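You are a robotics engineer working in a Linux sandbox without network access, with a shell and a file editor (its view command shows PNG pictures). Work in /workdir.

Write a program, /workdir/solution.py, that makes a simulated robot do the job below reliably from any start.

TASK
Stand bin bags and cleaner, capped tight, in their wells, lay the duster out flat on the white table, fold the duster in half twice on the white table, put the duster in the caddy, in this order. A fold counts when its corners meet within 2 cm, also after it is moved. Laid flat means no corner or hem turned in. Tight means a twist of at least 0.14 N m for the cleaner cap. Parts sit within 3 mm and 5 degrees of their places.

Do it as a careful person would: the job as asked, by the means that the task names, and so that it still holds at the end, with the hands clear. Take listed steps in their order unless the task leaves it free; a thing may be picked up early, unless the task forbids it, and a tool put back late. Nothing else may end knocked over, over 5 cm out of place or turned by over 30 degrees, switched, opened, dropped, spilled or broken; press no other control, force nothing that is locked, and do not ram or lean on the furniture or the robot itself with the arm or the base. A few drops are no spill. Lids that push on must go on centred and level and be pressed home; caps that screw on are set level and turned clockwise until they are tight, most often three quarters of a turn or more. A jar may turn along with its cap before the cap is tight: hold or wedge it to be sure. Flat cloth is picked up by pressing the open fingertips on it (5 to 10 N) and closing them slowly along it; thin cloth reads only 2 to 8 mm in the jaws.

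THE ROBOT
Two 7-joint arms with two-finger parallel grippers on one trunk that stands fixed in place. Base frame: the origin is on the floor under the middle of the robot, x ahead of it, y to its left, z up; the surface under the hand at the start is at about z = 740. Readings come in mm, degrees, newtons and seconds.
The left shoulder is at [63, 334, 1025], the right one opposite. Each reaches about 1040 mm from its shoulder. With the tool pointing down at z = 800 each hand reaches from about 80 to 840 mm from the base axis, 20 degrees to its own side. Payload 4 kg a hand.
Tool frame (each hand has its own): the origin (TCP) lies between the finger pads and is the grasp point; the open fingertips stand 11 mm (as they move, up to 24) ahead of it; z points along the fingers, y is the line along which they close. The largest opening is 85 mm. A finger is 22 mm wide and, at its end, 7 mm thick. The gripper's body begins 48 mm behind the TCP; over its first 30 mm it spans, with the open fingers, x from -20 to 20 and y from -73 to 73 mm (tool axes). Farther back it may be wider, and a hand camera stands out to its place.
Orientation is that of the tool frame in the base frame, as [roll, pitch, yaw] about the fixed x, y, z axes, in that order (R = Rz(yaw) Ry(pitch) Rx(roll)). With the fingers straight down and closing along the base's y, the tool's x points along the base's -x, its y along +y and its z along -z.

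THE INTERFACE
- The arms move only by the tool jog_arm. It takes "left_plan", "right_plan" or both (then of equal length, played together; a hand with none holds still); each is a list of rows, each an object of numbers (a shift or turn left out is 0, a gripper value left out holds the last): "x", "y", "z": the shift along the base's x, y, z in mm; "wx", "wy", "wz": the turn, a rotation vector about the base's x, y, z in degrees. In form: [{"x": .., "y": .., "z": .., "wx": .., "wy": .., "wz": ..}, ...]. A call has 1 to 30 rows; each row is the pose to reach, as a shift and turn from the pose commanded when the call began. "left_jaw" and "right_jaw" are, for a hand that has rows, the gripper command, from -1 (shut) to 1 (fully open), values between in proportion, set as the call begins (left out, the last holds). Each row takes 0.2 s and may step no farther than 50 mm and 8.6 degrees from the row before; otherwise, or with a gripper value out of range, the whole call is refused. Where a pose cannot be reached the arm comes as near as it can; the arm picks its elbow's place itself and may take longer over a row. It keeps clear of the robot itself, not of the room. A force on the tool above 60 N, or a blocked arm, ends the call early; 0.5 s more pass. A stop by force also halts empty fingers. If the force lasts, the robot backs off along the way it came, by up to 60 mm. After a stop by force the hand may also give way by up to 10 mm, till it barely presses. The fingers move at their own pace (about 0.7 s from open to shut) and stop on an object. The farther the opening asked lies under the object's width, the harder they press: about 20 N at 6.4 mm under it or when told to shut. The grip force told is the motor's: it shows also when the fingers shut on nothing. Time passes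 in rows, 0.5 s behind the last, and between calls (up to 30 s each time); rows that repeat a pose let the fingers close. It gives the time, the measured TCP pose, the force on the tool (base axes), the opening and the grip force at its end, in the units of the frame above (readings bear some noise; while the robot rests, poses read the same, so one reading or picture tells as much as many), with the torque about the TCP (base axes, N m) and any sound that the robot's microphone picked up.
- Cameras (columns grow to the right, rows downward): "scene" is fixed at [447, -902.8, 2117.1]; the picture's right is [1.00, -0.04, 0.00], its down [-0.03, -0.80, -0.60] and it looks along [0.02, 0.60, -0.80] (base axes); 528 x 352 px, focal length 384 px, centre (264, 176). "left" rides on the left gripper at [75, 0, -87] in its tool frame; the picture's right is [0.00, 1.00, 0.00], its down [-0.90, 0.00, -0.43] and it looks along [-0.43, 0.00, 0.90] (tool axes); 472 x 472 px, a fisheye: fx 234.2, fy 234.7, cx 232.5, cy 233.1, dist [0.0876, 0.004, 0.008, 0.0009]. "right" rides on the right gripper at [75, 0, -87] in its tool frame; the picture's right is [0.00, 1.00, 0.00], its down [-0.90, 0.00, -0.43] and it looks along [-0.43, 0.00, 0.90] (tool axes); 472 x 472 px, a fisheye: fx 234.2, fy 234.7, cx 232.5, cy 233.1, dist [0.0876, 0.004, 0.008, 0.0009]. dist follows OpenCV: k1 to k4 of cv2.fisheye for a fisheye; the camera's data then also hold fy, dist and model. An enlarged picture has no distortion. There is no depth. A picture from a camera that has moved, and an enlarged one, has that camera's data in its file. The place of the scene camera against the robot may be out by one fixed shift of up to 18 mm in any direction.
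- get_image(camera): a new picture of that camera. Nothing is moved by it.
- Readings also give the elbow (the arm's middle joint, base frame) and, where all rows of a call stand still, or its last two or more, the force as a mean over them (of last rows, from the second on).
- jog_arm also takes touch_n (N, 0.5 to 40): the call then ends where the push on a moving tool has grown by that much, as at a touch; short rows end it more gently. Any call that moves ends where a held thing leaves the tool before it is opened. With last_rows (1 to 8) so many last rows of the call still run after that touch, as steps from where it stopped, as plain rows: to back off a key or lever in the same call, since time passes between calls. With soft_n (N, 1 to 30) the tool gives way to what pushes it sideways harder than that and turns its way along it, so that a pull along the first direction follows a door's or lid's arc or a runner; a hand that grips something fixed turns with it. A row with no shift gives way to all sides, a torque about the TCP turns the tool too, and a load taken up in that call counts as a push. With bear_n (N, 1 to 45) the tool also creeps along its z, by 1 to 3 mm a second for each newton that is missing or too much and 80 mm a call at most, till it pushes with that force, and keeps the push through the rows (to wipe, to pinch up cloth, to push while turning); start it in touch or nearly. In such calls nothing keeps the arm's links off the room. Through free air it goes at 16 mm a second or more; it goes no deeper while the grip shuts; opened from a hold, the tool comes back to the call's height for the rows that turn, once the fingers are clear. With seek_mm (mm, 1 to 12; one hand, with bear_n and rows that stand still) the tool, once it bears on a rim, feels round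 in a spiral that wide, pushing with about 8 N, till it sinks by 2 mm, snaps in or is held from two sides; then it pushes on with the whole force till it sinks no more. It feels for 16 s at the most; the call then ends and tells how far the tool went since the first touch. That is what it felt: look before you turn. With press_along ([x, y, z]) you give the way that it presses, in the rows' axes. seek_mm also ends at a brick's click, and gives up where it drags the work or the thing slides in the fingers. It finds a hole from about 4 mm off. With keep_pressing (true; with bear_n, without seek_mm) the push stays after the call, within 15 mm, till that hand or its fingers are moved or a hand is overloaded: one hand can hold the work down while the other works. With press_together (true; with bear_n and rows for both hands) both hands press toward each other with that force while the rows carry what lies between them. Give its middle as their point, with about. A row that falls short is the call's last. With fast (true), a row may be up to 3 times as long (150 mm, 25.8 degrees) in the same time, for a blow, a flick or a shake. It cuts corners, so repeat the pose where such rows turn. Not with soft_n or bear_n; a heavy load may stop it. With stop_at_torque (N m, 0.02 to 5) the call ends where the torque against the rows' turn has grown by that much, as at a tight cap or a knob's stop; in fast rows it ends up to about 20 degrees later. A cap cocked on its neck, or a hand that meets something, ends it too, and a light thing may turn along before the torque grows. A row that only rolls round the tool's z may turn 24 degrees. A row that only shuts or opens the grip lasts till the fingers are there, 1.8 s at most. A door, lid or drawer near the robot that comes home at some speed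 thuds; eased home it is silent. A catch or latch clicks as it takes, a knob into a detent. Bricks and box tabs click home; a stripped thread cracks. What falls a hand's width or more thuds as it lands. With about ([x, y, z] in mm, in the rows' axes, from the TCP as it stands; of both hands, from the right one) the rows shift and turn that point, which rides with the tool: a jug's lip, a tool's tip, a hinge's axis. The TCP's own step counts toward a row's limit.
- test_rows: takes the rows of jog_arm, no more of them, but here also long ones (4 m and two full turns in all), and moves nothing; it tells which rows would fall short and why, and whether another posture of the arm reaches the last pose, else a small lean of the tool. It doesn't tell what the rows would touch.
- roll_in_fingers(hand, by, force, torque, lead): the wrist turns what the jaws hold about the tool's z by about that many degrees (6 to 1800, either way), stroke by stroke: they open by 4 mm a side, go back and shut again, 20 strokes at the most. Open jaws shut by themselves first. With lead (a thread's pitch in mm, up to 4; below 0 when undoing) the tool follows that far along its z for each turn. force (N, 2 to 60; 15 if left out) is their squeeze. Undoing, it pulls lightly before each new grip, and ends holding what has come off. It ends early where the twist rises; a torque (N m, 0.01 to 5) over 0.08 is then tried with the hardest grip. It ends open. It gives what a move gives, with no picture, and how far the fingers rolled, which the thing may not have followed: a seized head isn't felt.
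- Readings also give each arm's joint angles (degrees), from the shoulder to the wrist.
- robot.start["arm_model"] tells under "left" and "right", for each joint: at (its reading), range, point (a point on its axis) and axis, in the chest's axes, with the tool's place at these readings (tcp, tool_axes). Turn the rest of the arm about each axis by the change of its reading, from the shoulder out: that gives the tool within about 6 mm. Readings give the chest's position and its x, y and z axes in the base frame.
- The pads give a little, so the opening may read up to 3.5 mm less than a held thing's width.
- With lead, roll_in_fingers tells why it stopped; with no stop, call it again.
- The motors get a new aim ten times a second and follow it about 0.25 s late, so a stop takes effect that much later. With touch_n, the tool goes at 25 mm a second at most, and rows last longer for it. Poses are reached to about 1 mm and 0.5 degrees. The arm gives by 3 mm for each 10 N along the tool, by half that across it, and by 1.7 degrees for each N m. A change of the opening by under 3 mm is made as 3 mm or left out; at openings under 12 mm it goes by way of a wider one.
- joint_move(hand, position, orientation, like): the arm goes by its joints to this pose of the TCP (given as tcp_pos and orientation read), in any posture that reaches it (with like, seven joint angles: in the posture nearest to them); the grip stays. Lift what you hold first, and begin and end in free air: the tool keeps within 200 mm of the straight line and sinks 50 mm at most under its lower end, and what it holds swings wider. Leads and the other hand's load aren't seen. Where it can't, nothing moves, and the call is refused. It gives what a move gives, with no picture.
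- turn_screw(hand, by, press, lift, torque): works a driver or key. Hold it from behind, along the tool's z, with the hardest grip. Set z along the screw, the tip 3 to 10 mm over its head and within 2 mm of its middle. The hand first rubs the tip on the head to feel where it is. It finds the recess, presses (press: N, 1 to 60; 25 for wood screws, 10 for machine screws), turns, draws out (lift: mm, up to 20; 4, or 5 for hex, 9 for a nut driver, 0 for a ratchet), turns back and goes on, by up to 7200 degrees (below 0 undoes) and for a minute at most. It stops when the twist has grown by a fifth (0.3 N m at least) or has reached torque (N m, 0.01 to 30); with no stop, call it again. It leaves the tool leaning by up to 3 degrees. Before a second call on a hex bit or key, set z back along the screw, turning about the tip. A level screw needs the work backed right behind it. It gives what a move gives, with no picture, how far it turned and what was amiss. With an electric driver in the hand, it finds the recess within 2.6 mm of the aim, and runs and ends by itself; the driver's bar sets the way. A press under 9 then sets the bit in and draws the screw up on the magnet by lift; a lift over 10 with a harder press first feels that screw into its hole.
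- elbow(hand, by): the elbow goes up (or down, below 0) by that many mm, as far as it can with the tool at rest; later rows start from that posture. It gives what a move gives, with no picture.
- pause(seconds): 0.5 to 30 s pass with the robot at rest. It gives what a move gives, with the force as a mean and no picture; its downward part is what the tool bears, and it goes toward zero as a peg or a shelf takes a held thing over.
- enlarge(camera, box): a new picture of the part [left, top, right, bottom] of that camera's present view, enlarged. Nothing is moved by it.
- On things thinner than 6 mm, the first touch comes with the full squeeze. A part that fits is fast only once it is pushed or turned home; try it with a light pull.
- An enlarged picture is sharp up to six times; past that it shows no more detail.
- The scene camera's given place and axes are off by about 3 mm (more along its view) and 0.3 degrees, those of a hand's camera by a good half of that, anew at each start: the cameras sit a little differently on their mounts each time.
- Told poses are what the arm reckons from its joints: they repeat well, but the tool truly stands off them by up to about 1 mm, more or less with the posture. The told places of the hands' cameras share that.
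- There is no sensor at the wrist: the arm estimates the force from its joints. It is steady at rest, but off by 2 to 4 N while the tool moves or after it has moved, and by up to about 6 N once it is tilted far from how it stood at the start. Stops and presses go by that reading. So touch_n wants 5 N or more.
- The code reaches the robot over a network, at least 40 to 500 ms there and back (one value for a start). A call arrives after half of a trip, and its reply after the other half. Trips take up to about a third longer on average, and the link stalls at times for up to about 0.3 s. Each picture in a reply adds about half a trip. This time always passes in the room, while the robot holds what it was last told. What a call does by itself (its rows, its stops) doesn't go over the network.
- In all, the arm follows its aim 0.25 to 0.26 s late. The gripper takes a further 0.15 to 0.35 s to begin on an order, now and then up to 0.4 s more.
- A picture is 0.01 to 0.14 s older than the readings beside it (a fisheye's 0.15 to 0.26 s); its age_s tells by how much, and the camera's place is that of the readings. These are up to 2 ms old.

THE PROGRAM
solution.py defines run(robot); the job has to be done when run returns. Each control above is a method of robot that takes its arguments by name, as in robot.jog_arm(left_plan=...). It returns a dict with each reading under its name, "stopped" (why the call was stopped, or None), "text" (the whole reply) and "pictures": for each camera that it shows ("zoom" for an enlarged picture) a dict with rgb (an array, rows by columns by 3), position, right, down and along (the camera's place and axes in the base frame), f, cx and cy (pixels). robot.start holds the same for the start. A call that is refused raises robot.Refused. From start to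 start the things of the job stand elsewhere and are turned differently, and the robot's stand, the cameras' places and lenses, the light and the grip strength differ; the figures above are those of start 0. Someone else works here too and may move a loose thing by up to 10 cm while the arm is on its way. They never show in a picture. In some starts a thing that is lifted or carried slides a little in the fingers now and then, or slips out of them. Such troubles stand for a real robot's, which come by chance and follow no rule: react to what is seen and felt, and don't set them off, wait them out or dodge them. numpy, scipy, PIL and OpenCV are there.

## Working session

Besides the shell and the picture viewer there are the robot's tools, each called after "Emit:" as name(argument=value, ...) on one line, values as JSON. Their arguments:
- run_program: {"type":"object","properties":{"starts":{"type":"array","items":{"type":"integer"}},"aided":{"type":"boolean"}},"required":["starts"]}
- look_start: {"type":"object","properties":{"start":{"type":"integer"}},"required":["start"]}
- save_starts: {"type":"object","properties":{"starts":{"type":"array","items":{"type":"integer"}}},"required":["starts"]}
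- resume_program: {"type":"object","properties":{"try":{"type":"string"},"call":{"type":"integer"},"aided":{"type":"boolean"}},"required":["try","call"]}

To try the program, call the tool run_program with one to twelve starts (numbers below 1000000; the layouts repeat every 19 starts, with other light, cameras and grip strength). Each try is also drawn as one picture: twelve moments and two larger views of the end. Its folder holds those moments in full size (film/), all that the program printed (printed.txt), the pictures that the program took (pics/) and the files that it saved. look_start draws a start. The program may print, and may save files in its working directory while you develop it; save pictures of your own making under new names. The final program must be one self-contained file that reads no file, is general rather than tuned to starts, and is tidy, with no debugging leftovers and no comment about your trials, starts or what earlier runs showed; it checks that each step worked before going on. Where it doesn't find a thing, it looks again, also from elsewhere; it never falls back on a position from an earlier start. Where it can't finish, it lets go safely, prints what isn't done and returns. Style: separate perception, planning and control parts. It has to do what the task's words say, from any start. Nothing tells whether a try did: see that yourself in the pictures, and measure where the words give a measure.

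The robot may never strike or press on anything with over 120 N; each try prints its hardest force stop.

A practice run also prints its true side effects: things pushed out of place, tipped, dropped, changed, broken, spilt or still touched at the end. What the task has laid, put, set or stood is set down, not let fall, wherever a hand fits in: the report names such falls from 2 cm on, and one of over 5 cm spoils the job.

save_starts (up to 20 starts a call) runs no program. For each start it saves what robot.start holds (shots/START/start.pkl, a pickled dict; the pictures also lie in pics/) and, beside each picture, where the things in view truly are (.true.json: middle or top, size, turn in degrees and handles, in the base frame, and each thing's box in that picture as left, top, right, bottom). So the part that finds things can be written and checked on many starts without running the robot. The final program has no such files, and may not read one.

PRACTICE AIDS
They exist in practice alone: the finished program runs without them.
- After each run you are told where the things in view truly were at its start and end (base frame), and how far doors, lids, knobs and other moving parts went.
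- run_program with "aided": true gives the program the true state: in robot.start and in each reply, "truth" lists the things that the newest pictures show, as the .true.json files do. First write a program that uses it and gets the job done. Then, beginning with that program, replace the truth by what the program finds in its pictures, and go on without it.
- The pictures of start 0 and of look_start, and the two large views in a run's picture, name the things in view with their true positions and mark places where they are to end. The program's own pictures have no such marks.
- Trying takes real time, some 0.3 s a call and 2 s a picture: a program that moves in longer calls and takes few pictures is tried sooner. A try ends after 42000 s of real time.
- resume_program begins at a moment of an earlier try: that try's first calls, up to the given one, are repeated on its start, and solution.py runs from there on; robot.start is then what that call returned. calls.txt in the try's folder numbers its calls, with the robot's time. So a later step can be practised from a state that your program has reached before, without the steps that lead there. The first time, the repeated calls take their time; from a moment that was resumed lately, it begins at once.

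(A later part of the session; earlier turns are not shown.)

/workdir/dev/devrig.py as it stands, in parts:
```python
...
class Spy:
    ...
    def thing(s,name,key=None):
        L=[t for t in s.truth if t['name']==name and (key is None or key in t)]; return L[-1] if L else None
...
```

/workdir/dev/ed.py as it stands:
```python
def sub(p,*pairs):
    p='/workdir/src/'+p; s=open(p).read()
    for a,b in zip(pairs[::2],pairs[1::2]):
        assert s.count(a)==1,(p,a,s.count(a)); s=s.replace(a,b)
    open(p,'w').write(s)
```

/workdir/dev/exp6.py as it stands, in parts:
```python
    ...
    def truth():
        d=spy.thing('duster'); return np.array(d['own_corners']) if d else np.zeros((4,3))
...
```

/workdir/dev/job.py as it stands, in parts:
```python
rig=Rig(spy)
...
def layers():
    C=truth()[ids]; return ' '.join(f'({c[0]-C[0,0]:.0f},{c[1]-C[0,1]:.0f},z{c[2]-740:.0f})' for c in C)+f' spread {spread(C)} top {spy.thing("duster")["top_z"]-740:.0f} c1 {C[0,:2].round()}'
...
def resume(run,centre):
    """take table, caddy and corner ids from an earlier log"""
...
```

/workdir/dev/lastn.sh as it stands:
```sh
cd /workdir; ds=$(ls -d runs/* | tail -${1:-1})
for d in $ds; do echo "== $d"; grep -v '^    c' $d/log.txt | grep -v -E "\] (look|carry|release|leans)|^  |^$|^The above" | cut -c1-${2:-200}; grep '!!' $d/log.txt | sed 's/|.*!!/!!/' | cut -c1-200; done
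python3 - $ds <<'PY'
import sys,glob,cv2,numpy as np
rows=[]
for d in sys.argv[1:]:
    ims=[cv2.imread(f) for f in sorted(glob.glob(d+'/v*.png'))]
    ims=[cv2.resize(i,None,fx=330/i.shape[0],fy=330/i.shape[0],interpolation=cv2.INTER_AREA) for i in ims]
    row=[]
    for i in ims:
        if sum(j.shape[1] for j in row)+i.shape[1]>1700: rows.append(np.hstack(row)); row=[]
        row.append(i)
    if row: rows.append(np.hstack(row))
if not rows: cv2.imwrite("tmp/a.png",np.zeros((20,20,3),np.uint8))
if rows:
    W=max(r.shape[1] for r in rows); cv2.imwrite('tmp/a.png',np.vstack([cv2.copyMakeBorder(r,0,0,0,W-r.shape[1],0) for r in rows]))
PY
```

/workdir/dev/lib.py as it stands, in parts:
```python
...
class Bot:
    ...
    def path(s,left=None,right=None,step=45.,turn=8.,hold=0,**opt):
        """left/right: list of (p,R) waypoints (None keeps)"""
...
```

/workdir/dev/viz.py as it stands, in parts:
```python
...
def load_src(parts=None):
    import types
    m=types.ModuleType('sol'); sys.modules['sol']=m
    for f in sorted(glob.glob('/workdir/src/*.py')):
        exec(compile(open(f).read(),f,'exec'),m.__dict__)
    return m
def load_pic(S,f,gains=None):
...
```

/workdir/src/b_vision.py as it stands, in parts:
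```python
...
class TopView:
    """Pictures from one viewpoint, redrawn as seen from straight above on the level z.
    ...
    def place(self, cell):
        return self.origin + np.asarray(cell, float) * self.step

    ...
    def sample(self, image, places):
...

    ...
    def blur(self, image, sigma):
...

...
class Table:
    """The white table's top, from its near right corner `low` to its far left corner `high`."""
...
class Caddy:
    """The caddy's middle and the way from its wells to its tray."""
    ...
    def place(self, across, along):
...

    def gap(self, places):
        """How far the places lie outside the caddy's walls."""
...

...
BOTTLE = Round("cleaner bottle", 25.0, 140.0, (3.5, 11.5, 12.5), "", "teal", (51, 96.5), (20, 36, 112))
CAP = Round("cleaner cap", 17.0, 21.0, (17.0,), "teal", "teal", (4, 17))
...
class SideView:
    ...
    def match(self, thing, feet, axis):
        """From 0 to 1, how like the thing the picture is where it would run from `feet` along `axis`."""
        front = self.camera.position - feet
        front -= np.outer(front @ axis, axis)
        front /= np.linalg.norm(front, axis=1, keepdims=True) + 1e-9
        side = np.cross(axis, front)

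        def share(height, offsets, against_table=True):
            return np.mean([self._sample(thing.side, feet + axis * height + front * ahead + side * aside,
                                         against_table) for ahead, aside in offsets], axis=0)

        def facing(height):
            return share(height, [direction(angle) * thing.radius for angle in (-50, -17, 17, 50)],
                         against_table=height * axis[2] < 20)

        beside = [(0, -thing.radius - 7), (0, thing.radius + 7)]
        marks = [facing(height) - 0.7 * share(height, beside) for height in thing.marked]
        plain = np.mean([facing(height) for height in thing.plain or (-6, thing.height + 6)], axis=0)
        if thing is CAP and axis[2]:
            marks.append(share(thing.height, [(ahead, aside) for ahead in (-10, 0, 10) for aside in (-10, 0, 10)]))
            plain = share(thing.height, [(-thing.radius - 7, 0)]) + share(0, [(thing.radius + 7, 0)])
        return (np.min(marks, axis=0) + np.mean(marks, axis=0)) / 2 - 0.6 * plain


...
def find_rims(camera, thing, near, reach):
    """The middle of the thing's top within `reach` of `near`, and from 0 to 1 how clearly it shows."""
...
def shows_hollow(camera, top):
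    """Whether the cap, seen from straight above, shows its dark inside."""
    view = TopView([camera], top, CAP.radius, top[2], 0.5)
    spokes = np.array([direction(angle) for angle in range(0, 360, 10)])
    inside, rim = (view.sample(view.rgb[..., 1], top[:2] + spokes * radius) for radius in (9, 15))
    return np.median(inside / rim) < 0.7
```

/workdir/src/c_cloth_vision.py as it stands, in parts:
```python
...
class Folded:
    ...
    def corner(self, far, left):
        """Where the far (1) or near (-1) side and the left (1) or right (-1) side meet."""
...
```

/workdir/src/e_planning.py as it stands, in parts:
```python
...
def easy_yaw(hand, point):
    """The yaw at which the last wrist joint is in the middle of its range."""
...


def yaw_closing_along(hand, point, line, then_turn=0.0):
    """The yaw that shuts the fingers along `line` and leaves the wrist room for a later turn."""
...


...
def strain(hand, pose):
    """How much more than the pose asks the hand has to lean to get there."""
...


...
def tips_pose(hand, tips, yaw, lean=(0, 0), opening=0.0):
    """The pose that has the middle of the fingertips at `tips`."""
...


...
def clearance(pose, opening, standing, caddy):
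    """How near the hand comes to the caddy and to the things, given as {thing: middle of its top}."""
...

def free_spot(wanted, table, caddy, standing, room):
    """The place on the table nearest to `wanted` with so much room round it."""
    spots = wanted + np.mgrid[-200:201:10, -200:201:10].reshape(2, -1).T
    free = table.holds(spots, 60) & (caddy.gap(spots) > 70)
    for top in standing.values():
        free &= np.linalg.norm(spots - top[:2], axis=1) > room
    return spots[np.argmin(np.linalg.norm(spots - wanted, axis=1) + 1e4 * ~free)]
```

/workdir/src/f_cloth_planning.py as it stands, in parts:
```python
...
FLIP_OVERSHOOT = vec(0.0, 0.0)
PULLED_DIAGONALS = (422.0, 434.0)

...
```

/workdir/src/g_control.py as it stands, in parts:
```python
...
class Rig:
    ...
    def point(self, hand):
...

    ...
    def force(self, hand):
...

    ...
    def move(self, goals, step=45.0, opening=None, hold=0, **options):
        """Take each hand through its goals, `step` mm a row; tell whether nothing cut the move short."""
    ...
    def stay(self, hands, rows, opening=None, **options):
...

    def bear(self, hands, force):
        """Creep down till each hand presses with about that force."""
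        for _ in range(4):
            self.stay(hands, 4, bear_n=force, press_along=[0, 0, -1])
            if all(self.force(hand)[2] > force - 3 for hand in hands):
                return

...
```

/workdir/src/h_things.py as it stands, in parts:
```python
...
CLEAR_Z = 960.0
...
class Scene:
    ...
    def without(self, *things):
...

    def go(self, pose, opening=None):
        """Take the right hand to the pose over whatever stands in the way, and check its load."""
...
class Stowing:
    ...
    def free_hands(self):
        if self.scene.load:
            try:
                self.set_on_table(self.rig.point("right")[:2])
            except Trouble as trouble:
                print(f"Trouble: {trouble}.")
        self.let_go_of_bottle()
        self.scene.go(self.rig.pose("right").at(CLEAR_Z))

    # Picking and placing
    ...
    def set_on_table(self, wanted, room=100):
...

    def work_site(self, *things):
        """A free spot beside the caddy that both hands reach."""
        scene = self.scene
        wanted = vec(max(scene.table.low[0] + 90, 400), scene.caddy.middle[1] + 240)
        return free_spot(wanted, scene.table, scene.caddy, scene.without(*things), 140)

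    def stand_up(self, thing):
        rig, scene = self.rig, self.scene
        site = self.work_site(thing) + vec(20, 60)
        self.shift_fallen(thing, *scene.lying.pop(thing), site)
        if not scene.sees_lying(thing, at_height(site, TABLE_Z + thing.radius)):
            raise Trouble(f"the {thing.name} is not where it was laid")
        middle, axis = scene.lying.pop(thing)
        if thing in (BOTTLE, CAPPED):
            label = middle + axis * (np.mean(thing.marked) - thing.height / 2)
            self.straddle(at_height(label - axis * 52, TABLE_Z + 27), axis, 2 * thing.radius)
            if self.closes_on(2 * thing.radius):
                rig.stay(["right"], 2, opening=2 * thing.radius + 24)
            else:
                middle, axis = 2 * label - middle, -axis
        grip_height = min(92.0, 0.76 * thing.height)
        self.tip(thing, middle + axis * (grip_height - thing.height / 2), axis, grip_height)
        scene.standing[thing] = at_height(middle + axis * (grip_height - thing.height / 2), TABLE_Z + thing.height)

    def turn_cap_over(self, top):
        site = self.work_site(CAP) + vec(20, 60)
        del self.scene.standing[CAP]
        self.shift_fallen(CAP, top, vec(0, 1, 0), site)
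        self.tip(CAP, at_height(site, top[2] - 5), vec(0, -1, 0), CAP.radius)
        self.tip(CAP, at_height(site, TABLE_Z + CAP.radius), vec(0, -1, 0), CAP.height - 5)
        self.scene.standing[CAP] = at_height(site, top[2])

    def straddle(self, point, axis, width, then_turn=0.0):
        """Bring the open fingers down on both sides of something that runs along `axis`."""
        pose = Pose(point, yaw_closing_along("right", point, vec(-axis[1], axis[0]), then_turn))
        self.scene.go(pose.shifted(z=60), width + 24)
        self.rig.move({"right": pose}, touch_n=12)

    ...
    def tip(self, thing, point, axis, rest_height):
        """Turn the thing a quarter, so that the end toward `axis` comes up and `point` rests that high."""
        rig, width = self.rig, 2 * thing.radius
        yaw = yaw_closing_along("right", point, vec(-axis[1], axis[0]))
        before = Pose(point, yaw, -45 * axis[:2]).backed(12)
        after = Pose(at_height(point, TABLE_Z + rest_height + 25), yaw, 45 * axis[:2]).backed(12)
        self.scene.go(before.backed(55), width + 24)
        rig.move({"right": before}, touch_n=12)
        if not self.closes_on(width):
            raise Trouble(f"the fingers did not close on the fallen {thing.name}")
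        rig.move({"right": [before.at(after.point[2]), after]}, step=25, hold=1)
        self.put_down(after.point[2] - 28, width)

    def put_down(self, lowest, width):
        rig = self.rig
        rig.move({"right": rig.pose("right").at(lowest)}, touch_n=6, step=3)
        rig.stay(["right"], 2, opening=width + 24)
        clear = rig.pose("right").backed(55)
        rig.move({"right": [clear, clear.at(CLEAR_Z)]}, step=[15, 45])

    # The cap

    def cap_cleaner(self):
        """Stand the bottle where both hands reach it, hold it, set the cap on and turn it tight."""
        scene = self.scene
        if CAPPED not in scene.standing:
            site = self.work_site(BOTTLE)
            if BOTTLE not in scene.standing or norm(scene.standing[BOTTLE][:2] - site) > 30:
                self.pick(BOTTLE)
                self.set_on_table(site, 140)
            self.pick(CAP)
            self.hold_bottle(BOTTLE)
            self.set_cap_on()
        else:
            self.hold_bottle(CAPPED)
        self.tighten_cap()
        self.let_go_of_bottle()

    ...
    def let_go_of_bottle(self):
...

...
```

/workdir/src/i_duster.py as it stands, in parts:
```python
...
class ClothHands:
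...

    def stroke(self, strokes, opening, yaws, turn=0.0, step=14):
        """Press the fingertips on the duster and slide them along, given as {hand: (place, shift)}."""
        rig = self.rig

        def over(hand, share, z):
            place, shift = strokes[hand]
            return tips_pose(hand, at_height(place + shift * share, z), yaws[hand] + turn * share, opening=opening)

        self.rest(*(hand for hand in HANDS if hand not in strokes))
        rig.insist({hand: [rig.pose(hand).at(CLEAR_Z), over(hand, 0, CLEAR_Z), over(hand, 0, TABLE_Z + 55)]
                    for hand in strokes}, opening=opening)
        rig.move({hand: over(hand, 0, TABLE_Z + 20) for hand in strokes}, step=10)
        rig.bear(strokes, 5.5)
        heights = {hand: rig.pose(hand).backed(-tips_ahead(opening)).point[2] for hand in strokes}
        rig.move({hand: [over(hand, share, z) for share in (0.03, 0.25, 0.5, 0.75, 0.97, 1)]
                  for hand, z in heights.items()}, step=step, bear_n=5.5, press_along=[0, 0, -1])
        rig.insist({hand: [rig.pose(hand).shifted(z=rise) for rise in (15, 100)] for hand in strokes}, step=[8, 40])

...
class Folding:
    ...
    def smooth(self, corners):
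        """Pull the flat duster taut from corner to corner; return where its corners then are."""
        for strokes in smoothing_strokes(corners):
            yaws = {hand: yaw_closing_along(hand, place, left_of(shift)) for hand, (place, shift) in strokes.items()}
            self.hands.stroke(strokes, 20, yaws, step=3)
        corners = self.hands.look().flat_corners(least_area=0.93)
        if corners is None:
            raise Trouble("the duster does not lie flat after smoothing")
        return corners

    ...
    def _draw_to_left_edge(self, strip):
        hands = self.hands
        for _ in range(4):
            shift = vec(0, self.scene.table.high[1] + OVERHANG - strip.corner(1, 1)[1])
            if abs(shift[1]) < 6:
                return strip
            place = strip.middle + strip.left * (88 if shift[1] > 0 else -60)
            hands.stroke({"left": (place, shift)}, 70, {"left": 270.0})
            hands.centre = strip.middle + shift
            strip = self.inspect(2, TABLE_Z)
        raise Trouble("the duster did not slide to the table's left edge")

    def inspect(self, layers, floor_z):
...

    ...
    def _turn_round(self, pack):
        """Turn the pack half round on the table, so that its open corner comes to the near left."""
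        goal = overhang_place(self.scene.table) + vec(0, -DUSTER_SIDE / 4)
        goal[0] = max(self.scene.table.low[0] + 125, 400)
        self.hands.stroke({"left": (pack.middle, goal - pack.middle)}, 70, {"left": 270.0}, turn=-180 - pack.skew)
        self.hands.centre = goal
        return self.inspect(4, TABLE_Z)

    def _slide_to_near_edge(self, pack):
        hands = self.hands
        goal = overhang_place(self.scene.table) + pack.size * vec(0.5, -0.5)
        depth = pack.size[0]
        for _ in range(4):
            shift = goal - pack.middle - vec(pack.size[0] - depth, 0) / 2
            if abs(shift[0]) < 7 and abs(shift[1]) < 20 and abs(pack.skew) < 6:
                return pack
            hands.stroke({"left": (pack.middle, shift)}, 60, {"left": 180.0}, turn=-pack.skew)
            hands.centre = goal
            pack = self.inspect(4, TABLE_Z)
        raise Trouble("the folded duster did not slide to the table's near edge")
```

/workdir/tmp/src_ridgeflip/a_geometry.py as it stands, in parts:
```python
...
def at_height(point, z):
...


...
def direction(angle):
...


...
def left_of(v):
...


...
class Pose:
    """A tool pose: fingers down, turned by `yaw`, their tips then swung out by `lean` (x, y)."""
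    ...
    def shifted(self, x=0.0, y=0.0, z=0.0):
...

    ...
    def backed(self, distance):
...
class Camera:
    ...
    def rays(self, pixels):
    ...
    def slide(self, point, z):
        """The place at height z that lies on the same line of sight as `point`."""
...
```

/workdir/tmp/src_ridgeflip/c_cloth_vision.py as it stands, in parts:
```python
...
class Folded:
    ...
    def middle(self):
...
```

View /workdir/tmp/a.png

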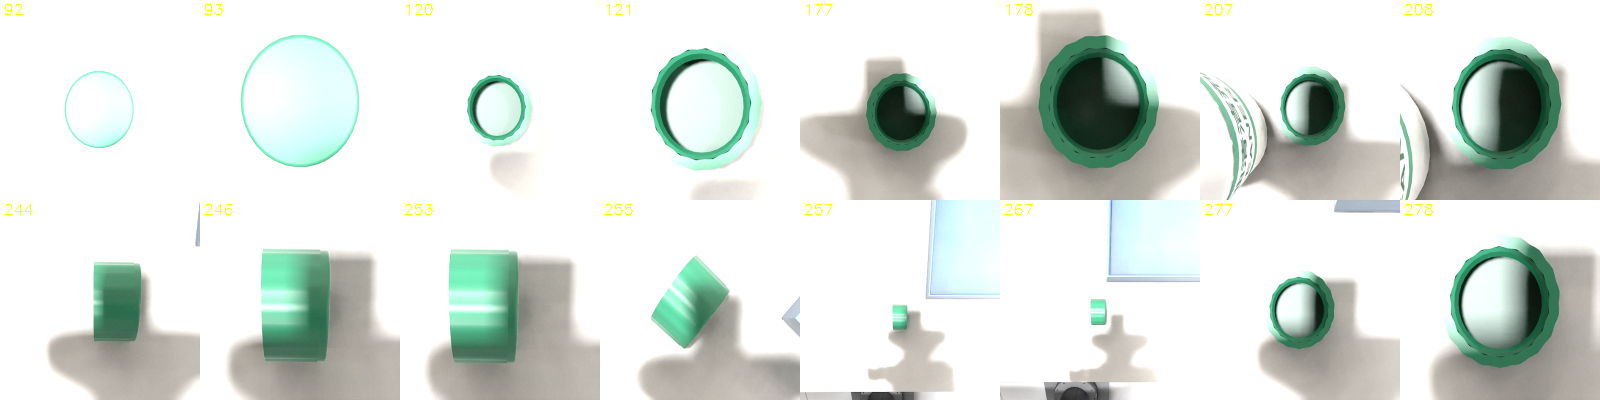

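```bash
cd /workdir && python3 - <<'EOF'
import sys; sys.path.insert(0,'dev')
from ed import sub
sub('b_vision.py','''    """Whether the cap, seen from straight above, shows its dark inside."""
    view = TopView([camera], top, CAP.radius, top[2], 0.5)
    spokes = np.array([direction(angle) for angle in range(0, 360, 10)])
    inside, rim = (view.sample(view.rgb[..., 1], top[:2] + spokes * radius) for radius in (9, 15))
    return np.median(inside / rim) < 0.7
''','''    """Whether the cap, seen from straight above, shows the ring of its inner wall instead of a plain top."""
    view = TopView([camera], top, CAP.radius, top[2], 0.25)
    spokes = np.array([direction(angle) for angle in range(0, 360, 10)])
    light = view.sample(view.blur(view.rgb.mean(-1), 0.4), top[:2] + spokes * np.arange(8, 15.1, 0.5)[:, None, None])
    return np.percentile(light.min(0) / light.max(0), 75) < 0.72
''')
sub('e_planning.py','''def free_spot(''','''def tipping_site(table, caddy, standing):
    """The place on the table where the right hand has most room to lean to both sides over a fallen thing."""
    def room(spot):
        poses = [Pose(at_height(spot + vec(0, aside), TABLE_Z + 27), yaw, vec(0, lean)).backed(back)
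                 for aside, yaw, lean, back in product((-30, 30), (90, 270), range(-45, 46, 15), (12, 40, 70))]
        return min(min(clearance(pose, 70, standing, caddy), 20) - strain("right", pose) / 4 for pose in poses)

    spots = [vec(x, caddy.middle[1] + y) for y in range(300, -121, -60)
             for x in (max(table.low[0] + 110, 420), table.low[0] + 80)]
    return max((spot for spot in spots if caddy.gap(spot) > 70), key=room)


def free_spot(''')
sub('h_things.py','''        if self.scene.load:
            try:
                self.set_on_table(self.rig.point("right")[:2])
            except Trouble as trouble:
                print(f"Trouble: {trouble}.")
        self.let_go_of_bottle()
        self.scene.go(self.rig.pose("right").at(CLEAR_Z))
''','''        rig = self.rig
        rig.move({"right": rig.pose("right").at(CLEAR_Z)}, step=30)
        self.let_go_of_bottle()
        if self.scene.load:
            try:
                self.set_on_table(rig.point("right")[:2])
            except Trouble as trouble:
                print(f"Trouble: {trouble}.")
''','''    def work_site(self, *things):
        """A free spot beside the caddy that both hands reach."""
        scene = self.scene
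        wanted = vec(max(scene.table.low[0] + 90, 400), scene.caddy.middle[1] + 240)
        return free_spot(wanted, scene.table, scene.caddy, scene.without(*things), 140)

''','',
"site = self.work_site(thing) + vec(20, 60)","site = tipping_site(scene.table, scene.caddy, scene.standing)",
'''        site = self.work_site(CAP) + vec(20, 60)
        del self.scene.standing[CAP]
''','''        del self.scene.standing[CAP]
        site = tipping_site(self.scene.table, self.scene.caddy, self.scene.standing)
''',
"            site = self.work_site(BOTTLE)\n",'''            wanted = vec(max(scene.table.low[0] + 90, 400), scene.caddy.middle[1] + 240)
            site = free_spot(wanted, scene.table, scene.caddy, scene.without(BOTTLE), 140)
''',
'''        pose = Pose(point, yaw_closing_along("right", point, vec(-axis[1], axis[0]), then_turn))
        self.scene.go(pose.shifted(z=60), width + 24)
''','''        scene, easy = self.scene, easy_yaw("right", point) - then_turn / 2
        yaw = yaw_closing_along("right", point, left_of(axis), then_turn)
        poses = [Pose(point, yaw + flip) for flip in (0, 180, -180) if abs(yaw + flip - easy) < 165 - abs(then_turn) / 2]
        pose = max(poses, key=lambda pose: min(clearance(pose, width + 24, scene.standing, scene.caddy), 10))
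        scene.go(pose.shifted(z=60), width + 24)
''',
'yaw_closing_along("right", point, vec(-axis[1], axis[0]))','yaw_closing_along("right", point, left_of(axis))')
sub('g_control.py','''        """Creep down till each hand presses with about that force."""
        for _ in range(4):
            self.stay(hands, 4, bear_n=force, press_along=[0, 0, -1])
            if all(self.force(hand)[2] > force - 3 for hand in hands):
''','''        """Creep down till each hand presses with about that force and sinks no more."""
        for _ in range(6):
            heights = {hand: self.point(hand)[2] for hand in hands}
            self.stay(hands, 4, bear_n=force, press_along=[0, 0, -1])
            if all(self.force(hand)[2] > force - 3 and self.point(hand)[2] > z - 1.5 for hand, z in heights.items()):
''')
sub('f_cloth_planning.py',"(422.0, 434.0)","(422.0, 444.0)")
sub('i_duster.py',"def stroke(self, strokes, opening, yaws, turn=0.0, step=14):","def stroke(self, strokes, layers, opening, yaws, turn=0.0, step=14):",
"over(hand, 0, TABLE_Z + 20) for","over(hand, 0, TABLE_Z + 3 + 4 * layers) for",
"stroke(strokes, 20, yaws, step=3)","stroke(strokes, 1, 20, yaws, step=3)",
'(place, shift)}, 70,','(place, shift)}, 2, 70,','goal - pack.middle)}, 70,','goal - pack.middle)}, 4, 70,','(pack.middle, shift)}, 60,','(pack.middle, shift)}, 4, 60,')
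from viz import *
import time
S=load_src()
import glob
def ratio(c,top):
    view = S.TopView([c], top, 17, top[2], 0.25)
    spokes = np.array([S.direction(angle) for angle in range(0, 360, 10)])
    light = view.sample(view.blur(view.rgb.mean(-1), 0.4), top[:2] + spokes * np.arange(8, 15.1, 0.5)[:, None, None])
    return round(float(np.percentile(light.min(0) / light.max(0), 75)),2)
out=[]
for d in sorted(glob.glob('runs/08[46]_*')):
    for f in sorted(glob.glob(d+'/pics/*_zoom.json'))[:75 if '49' in d else 32]:
        j=json.load(open(f))
        if abs(j['position'][2]-936)<4:
            c=load_pic(S,f[:-5]+'.png'); h,w=c.rgb.shape[:2]; near=c.slide(c.position+c.rays(np.array([w/2,h/2])),761)
            top,cl=S.find_rims(c,S.CAP,near,8)
            if cl>0.5: out.append((d[-2:],ratio(c,top)))
print(out)
for tx,ty in ((490,-60),(640,-10),(690,40),(590,90)):
    T=S.Table(S.vec(tx-290,ty-600),S.vec(tx+290,ty+600)); C=S.Caddy(S.vec(tx-20,ty-310),S.vec(0,1)); t=time.time()
    st={S.ROLL:S.at_height(C.place(-56,-112),864)}
    print(S.tipping_site(T,C,st),S.tipping_site(T,C,{**st,S.BOTTLE:S.vec(max(tx-200,400),ty-70,880)}),time.time()-t)
EOF
cat > tmp/trials.py <<'EOF'
exec(open('/workdir/dev/job.py').read())
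resume('086_start47',(490,350))
C=truth(); ids=list(np.argsort(C[:,2]))
p=fo.inspect(4,TABLE_Z); ids=list(np.argsort(truth()[:,2])); spy.say(layers())
def brush(x,y,z,dy,opening=40):
    at=lambda k,h: tips_pose('left',at_height(p.corner(1,-1)+vec(-x,y+k),TABLE_Z+h),270.,opening=opening)
    rig.move({'left':[at(0,60),at(0,z)]},step=[40,8],opening=opening,hold=1); a=layers()
    rig.move({'left':at(dy,z)},step=3,hold=1); b=layers()
    rig.move({'left':at(dy,60)},step=8,hold=2); spy.say('brush',x,y,z,dy,b[:-20],'=>',layers())
brush(45,70,24,-15); brush(45,70,19,-15); brush(45,100,22,-15); brush(45,110,24,15); brush(45,110,20,15); brush(45,50,18,-15)
fo.inspect(4,TABLE_Z)
EOF
```

```text
[('38', 0.94), ('38', 0.81), ('38', 0.94), ('41', 0.93), ('41', 0.93), ('41', 0.93), ('42', 0.95), ('42', 0.95), ('42', 0.95), ('43', 0.89), ('43', 0.94), ('43', 0.95), ('45', 0.91), ('45', 0.94), ('45', 0.94), ('46', 0.97), ('46', 0.95), ('46', 0.96), ('48', 0.95), ('48', 0.95), ('48', 0.94), ('48', 0.96), ('50', 0.95), ('50', 0.95), ('50', 0.95), ('53', 0.94), ('53', 0.94), ('53', 0.94), ('54', 0.97), ('54', 0.96), ('54', 0.96), ('38', 0.94), ('38', 0.91), ('38', 0.94), ('40', 0.95), ('40', 0.94), ('40', 0.94), ('41', 0.94), ('41', 0.95), ('41', 0.95), ('45', 0.93), ('45', 0.92), ('45', 0.95), ('46', 0.97), ('46', 0.95), ('46', 0.97), ('47', 0.99), ('47', 0.99), ('47', 0.99), ('48', 0.96), ('48', 0.97), ('48', 0.95), ('48', 0.97), ('49', 0.98), ('49', 0.99), ('49', 0.99), ('49', 0.53), ('49', 0.54), ('49', 0.31), ('49', 0.32), ('49', 0.35), ('49', 0.34), ('49', 0.43), ('49', 0.43), ('50', 0.95), ('50', 0.95), ('53', 0.93), ('53', 0.95), ('53', 0.92), ('55', 0.98), ('55', 0.98), ('55', 0.97), ('55', 0.98), ('56', 0.98), ('56', 0.98), ('56', 0.99)]
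[ 280. -310.] [ 280. -310.] 0.3942744731903076
[430. -20.] [ 430. -380.] 0.23507380485534668
[480. -30.] [ 480. -330.] 0.23999500274658203
[380.  20.] [ 380. -280.] 0.23720192909240723
```

Emit:
resume_program(try="086_start47", call=366, aided=true)

```text
start 47: the program ran to its end; ended at 759 s after 29 calls; force stops 0; side effects: none; picture: runs/087_start47/film.png
truly, at the start (base frame, mm): cleaner bottle middle [403.0, -579.0, 810.0], turned 79.0 degrees; bin bag roll middle [461.0, -120.0, 800.0], turned 59.0 degrees; cleaner cap middle [396.0, -468.0, 750.0], turned 100.0 degrees; duster middle [528.0, 334.0, 760.0], its own corners [[417.0, 393.0, 757.0], [498.0, 238.0, 746.0], [514.0, 267.0, 793.0], [601.0, 467.0, 743.0]], 33% lying open; white table top [590.0, -60.0, 740.0], turned -90.0 degrees; caddy top [570.0, -330.0, 744.0], turned -90.0 degrees; rag middle [521.0, -829.0, 752.0], its own corners [[475.0, -764.0, 743.0], [470.0, -775.0, 749.0], [448.0, -780.0, 743.0], [463.0, -769.0, 758.0]], 31% lying open; order thirteen bag middle [710.0, -800.0, 868.0], turned -87.0 degrees
truly, at the end (base frame, mm): cleaner bottle middle [619.0, -482.0, 814.0], turned -42.0 degrees; bin bag roll middle [516.0, -481.0, 804.0], turned -63.0 degrees; cleaner cap middle [619.0, -482.0, 881.0], turned 9.0 degrees; duster middle [502.0, 327.0, 753.0], its own corners [[570.0, 261.0, 743.0], [576.0, 258.0, 749.0], [575.0, 251.0, 756.0], [579.0, 278.0, 757.0]], 28% lying open; white table top [590.0, -60.0, 740.0], turned -90.0 degrees; caddy top [570.0, -330.0, 744.0], turned -90.0 degrees; caddy middle [570.0, -370.0, 762.0], turned -90.0 degrees
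```

```bash
cd /workdir && sh dev/lastn.sh 1 230
```

```text
== runs/087_start47
[6 t=707 r=4] inspect FL [570. 423.] FR [572. 265.] skew 0.4 size [151. 161.] area 0.270 || (0,0,z3) (6,-3,z9) (4,-11,z15) (4,10,z21) spread 21 top 39 c1 [565. 276.]
[6 t=707 r=4] (0,0,z3) (6,-3,z9) (4,-11,z15) (4,10,z21) spread 21 top 39 c1 [565. 276.]
[9 t=717 r=15] brush 45 70 24 -15 (0,0,z3) (6,-3,z9) (4,-11,z15) (5,10,z21) spread 21 t => (0,0,z3) (6,-3,z9) (4,-11,z15) (5,10,z21) spread 21 top 39 c1 [565. 276.]
[12 t=723 r=26] brush 45 70 19 -15 (0,0,z3) (6,-3,z9) (4,-11,z16) (5,11,z21) spread 22 t => (0,0,z3) (6,-3,z9) (4,-11,z15) (5,10,z21) spread 21 top 38 c1 [565. 261.]
[15 t=730 r=35] brush 45 100 22 -15 (0,0,z3) (6,-3,z9) (4,-11,z15) (5,10,z21) spread 21 t => (0,0,z3) (6,-3,z9) (4,-11,z15) (5,10,z21) spread 21 top 38 c1 [565. 261.]
[18 t=736 r=45] brush 45 110 24 15 (0,0,z3) (6,-3,z9) (4,-11,z15) (8,14,z19) spread 25 t => (0,0,z3) (6,-3,z9) (4,-11,z15) (9,15,z18) spread 26 top 36 c1 [565. 261.]
[21 t=743 r=56] brush 45 110 20 15 (0,0,z3) (6,-3,z9) (5,-10,z16) (8,17,z18) spread 27 t => (0,0,z3) (6,-3,z9) (5,-10,z16) (9,17,z17) spread 27 top 36 c1 [570. 276.]
[24 t=750 r=67] brush 45 50 18 -15 (0,0,z3) (6,-3,z9) (4,-9,z19) (9,17,z15) spread 26 t => (0,0,z3) (6,-3,z9) (5,-10,z16) (9,17,z17) spread 27 top 35 c1 [570. 261.]
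[29 t=758 r=72] inspect FL [570. 411.] FR [582. 251.] skew 3.2 size [156. 163.] area 0.274 || (0,0,z3) (6,-3,z9) (5,-10,z16) (9,17,z17) spread 27 top 35 c1 [570. 261.]
```

```bash
cd /workdir; ls; wc -l src/*.py; cat dev/build.sh dev/stub.sh dev/batch.sh; cat solution.py; cat tmp/trials.py; cat dev/job.py
```

```text
dev
mont.py
pics
runs
shots
solution.py
src
start0
tmp
  144 src/a_geometry.py
  292 src/b_vision.py
  163 src/c_cloth_vision.py
  189 src/e_planning.py
  300 src/f_cloth_planning.py
  169 src/g_control.py
  447 src/h_things.py
  319 src/i_duster.py
   33 src/j_job.py
 2056 total
cd /workdir; cat src/*.py > solution.py; python3 -m pyflakes solution.py 2>/dev/null; python3 -c "import solution"; wc -l solution.py
cd /workdir; printf "import sys; sys.path.insert(0,'/workdir/dev')\nfrom exp6 import run\n" > solution.py
cd /workdir
for d in runs/$1_*; do echo "== $d $(grep -o -E '\] (_spread|_trail|_fetch|lay_flat|Trouble)' $d/log.txt | sed 's/] _spread/s/; s/] _trail/t/; s/] _fetch/f/; s/] lay_flat/|/; s/] Trouble/!/' | tr -d '\n')"; sed -n '/RIGID/,$p' $d/log.txt | grep -v '^    c' | grep -v -E "\] (RIGID|look|carry|release|pinch|_spread|_trail|_fetch|lay_flat FLAT|END|FAILED|clamp)|^  |^$|^The above|^Traceback|RAISED|^During" | sed -E 's/ t=[0-9]+ r=[0-9]+//; s/FL \[[^]]*\] FR \[[^]]*\] //; s/inspect //; s/,z-?[0-9]+//g; s/ c[14] \[[^]]*\]//g; s/ sides.*//; s/skew //; s/size //; s/area //; s/\(0,0\) //; s/\. +/ /; s/\.\]/]/' | cut -c1-${2:-150}; grep -E '!!|REFUSED' $d/log.txt | sed 's/|.*!!/!!/' | cut -c1-210 | grep -v -E "seek|let go|leaves|left the|torque grew|as much as was asked" | head -${3:-3}; done
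import sys; sys.path.insert(0,'/workdir/dev')
from exp6 import run
exec(open('/workdir/dev/job.py').read())
resume('086_start47',(490,350))
C=truth(); ids=list(np.argsort(C[:,2]))
p=fo.inspect(4,TABLE_Z); ids=list(np.argsort(truth()[:,2])); spy.say(layers())
def brush(x,y,z,dy,opening=40):
    at=lambda k,h: tips_pose('left',at_height(p.corner(1,-1)+vec(-x,y+k),TABLE_Z+h),270.,opening=opening)
    rig.move({'left':[at(0,60),at(0,z)]},step=[40,8],opening=opening,hold=1); a=layers()
    rig.move({'left':at(dy,z)},step=3,hold=1); b=layers()
    rig.move({'left':at(dy,60)},step=8,hold=2); spy.say('brush',x,y,z,dy,b[:-20],'=>',layers())
brush(45,70,24,-15); brush(45,70,19,-15); brush(45,100,22,-15); brush(45,110,24,15); brush(45,110,20,15); brush(45,50,18,-15)
fo.inspect(4,TABLE_Z)
rig=Rig(spy)
ids=[0,1,2,3]
def set_ids():
    global ids
    o=order(truth()); ids=[o[1],o[2],o[3],o[0]]
def layers():
    C=truth()[ids]; return ' '.join(f'({c[0]-C[0,0]:.0f},{c[1]-C[0,1]:.0f},z{c[2]-740:.0f})' for c in C)+f' spread {spread(C)} top {spy.thing("duster")["top_z"]-740:.0f} c1 {C[0,:2].round()}'
def pairs():
    C=truth()[ids]; f=lambda a,b:f'({a[0]-b[0]:.0f},{a[1]-b[1]:.0f},z{a[2]-740:.0f})'
    return 'left '+f(C[2],C[3])+' right '+f(C[1],C[0])+f' c4 {C[3,:2].round()} c1 {C[0,:2].round()}'
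def looked(a,v):
    save('look',v); return f'area {v.area/DUSTER_SIDE**2:.2f} runs {[round(run_length(r)) for r in v.hem_runs()]} corners {len(v.corners)}'
trace(ClothHands,'look',looked)
trace(ClothHands,'pinch',lambda a,r:{h:(p.pin.round().tolist(),round(heading(p.inward)),round(p.yaw),p.stack.layers,rig.opening(h)) for h,p in a[0].items()})
trace(ClothHands,'carry'); trace(ClothHands,'release')
trace(Folding,'_spread',lambda a,r:f'span {a[0].span:.0f} side {a[0].side} turn {a[0].turn:.0f}'); trace(Folding,'_trail')
trace(ClothHands,'clamp',lambda a,r:(rig.opening('left'),pairs() if a[1]<70 else layers()))
trace(Folding,'inspect',lambda a,r:fmt(r)+' || '+(pairs() if a[0]==2 else layers()))
trace(Folding,'smooth',lambda a,r:shear())
def snap(name,cam='scene',box=None):
    p=spy.enlarge(camera=cam,box=box)['pictures']['zoom'] if box else spy.get_image(camera=cam)['pictures'][cam]
    spy.show(name,np.ascontiguousarray(p['rgb'][...,::-1]))
def scene_zoom(name,point,half=45):
    c=Camera(spy.get_image(camera='scene')['pictures']['scene']); u,v=c.project(point)
    snap(name,'scene',[int(u-half),int(v-half),int(u+half),int(v+half)])
def variant(options):
    import fcntl
    with open('/workdir/tmp/counter','r+') as f:
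        fcntl.flock(f,fcntl.LOCK_EX); n=int(f.read() or 0); f.seek(0); f.write(str(n+1)); f.truncate()
    o=options[n%len(options)]; spy.say('VARIANT',o); return o
def rigid():
    for h in HANDS: rig.unwind(h,REST[h])
    sc.locate_table(); sc.locate_caddy(); sc.calibrate_camera(); sc.survey([ROLL,BOTTLE,CAP])
    st=Stowing(rig,sc); st.persist(st.stand_in_well,ROLL,SMALL_WELL); st.persist(st.cap_cleaner); st.persist(st.stand_in_well,CAPPED,LARGE_WELL)
    spy.say('RIGID',sc.table,sc.caddy,rig.camera_error)
def fmt(f): return f'FL {f.corner(1,1).round()} FR {f.corner(1,-1).round()} skew {f.skew:.1f} size {f.size.round()} area {f.view.area/DUSTER_SIDE**2:.3f}'
sc=Scene(rig)
def start1(centre):
    global fo,hands,ids
    sc.table=Table(vec(250,-662),vec(830,538)); sc.caddy=Caddy(vec(521,-371),vec(0,1))
    fo=Folding(rig,sc); hands=fo.hands; hands.centre=vec(*centre); rig.stay(['left'],1); ids=[1,2,3,0]
def true_flat():
    C=truth()[:,:2]; m=C.mean(0); return np.array([min(C,key=lambda c:abs(wrap(heading(c-m)-a))) for a in (-135,-45,45,135)])
def profile(name,target,half=95):
    hands.rest('left'); t=at_height(target,TABLE_Z+18)
    eye=t+vec(-150,0,105); pose=Pose(eye,90,vec(0,25)); pose=replace(pose,point=eye-pose.axes@CAMERA_ON_TOOL)
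    pose=Pose(eye,180,vec(-5,20)); pose=replace(pose,point=eye-pose.axes@CAMERA_ON_TOOL)
    pose=Pose(eye+vec(0,0,25),360,vec(0,10)); pose=replace(pose,point=pose.point-pose.axes@CAMERA_ON_TOOL)
    rig.travel('right',pose,900,opening=85,hold=2); c=rig.close_up('right',t,(60,half))
    v,u=np.mgrid[-55:30:0.25,-half:half:0.25]; P=t+u[...,None]*vec(0,-1,0)+v[...,None]*vec(0,0,-1); px=c.project(P).astype(np.float32)
    im=cv2.remap(np.clip(c.rgb*1.8,0,255).astype(np.uint8)[...,::-1],px[...,0],px[...,1],cv2.INTER_CUBIC); spy.show(name,im); hands.rest('right')
def shear():
    c=true_flat(); d=unit(c[2]+c[3]-c[0]-c[1]); return f'pred a {(c[3]-c[2])@d:.0f} b {(c[0]-c[1])@d:.0f} diag {norm(c[2]-c[0]):.0f} {norm(c[3]-c[1]):.0f} sides {[round(norm(c[i]-c[i-1])) for i in range(4)]} top {spy.thing("duster")["top_z"]-740:.0f}'
def flat_done(a,r):
    set_ids(); return 'FLAT '+shear()
trace(Folding,'lay_flat',flat_done)
def full(tries=1):
    global fo,hands
    rigid(); fo=Folding(rig,sc); hands=fo.hands; fo.fold_and_stow(tries); spy.say('END',layers())
def resume(run,centre):
    """take table, caddy and corner ids from an earlier log"""
    global fo,hands,ids
    log=open(f'/workdir/runs/{run}/log.txt').read()
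    n=[float(a) for a in re.findall(r'-?\d+\.\d*(?:e-?\d+)?',re.search(r'RIGID(.*)',log).group(1))]
    sc.table=Table(vec(*n[:2]),vec(*n[2:4])); sc.caddy=Caddy(vec(*n[4:6]),vec(*n[6:8])); rig.camera_error['right']=vec(*n[11:14])
    sc.standing={ROLL:at_height(sc.caddy.place(*WELL_PLACES[SMALL_WELL]),864),CAPPED:at_height(sc.caddy.place(*WELL_PLACES[LARGE_WELL]),891)}
    if 'FLAT' in log:
        o=order(np.array(json.loads(re.findall(r'# (\[\[.*?\]\])',log[:log.rindex('FLAT')])[-1]),float)); ids=[o[1],o[2],o[3],o[0]]
    fo=Folding(rig,sc); hands=fo.hands; hands.centre=vec(*centre) if centre is not None else sc.caddy.tray; rig.stay(['left'],1)
def can(hand,pose):
    r=spy._r.test_rows(**{hand+'_plan':[rig._row(rig.pose(hand),pose)]}); return r['text'].replace('\n',' ')[:150]
trace(Folding,'_fetch')
def attempt():
    try: fo.fold_and_stow(1); spy.say('END',layers())
    except Trouble as e: spy.say('FAILED',e)
```

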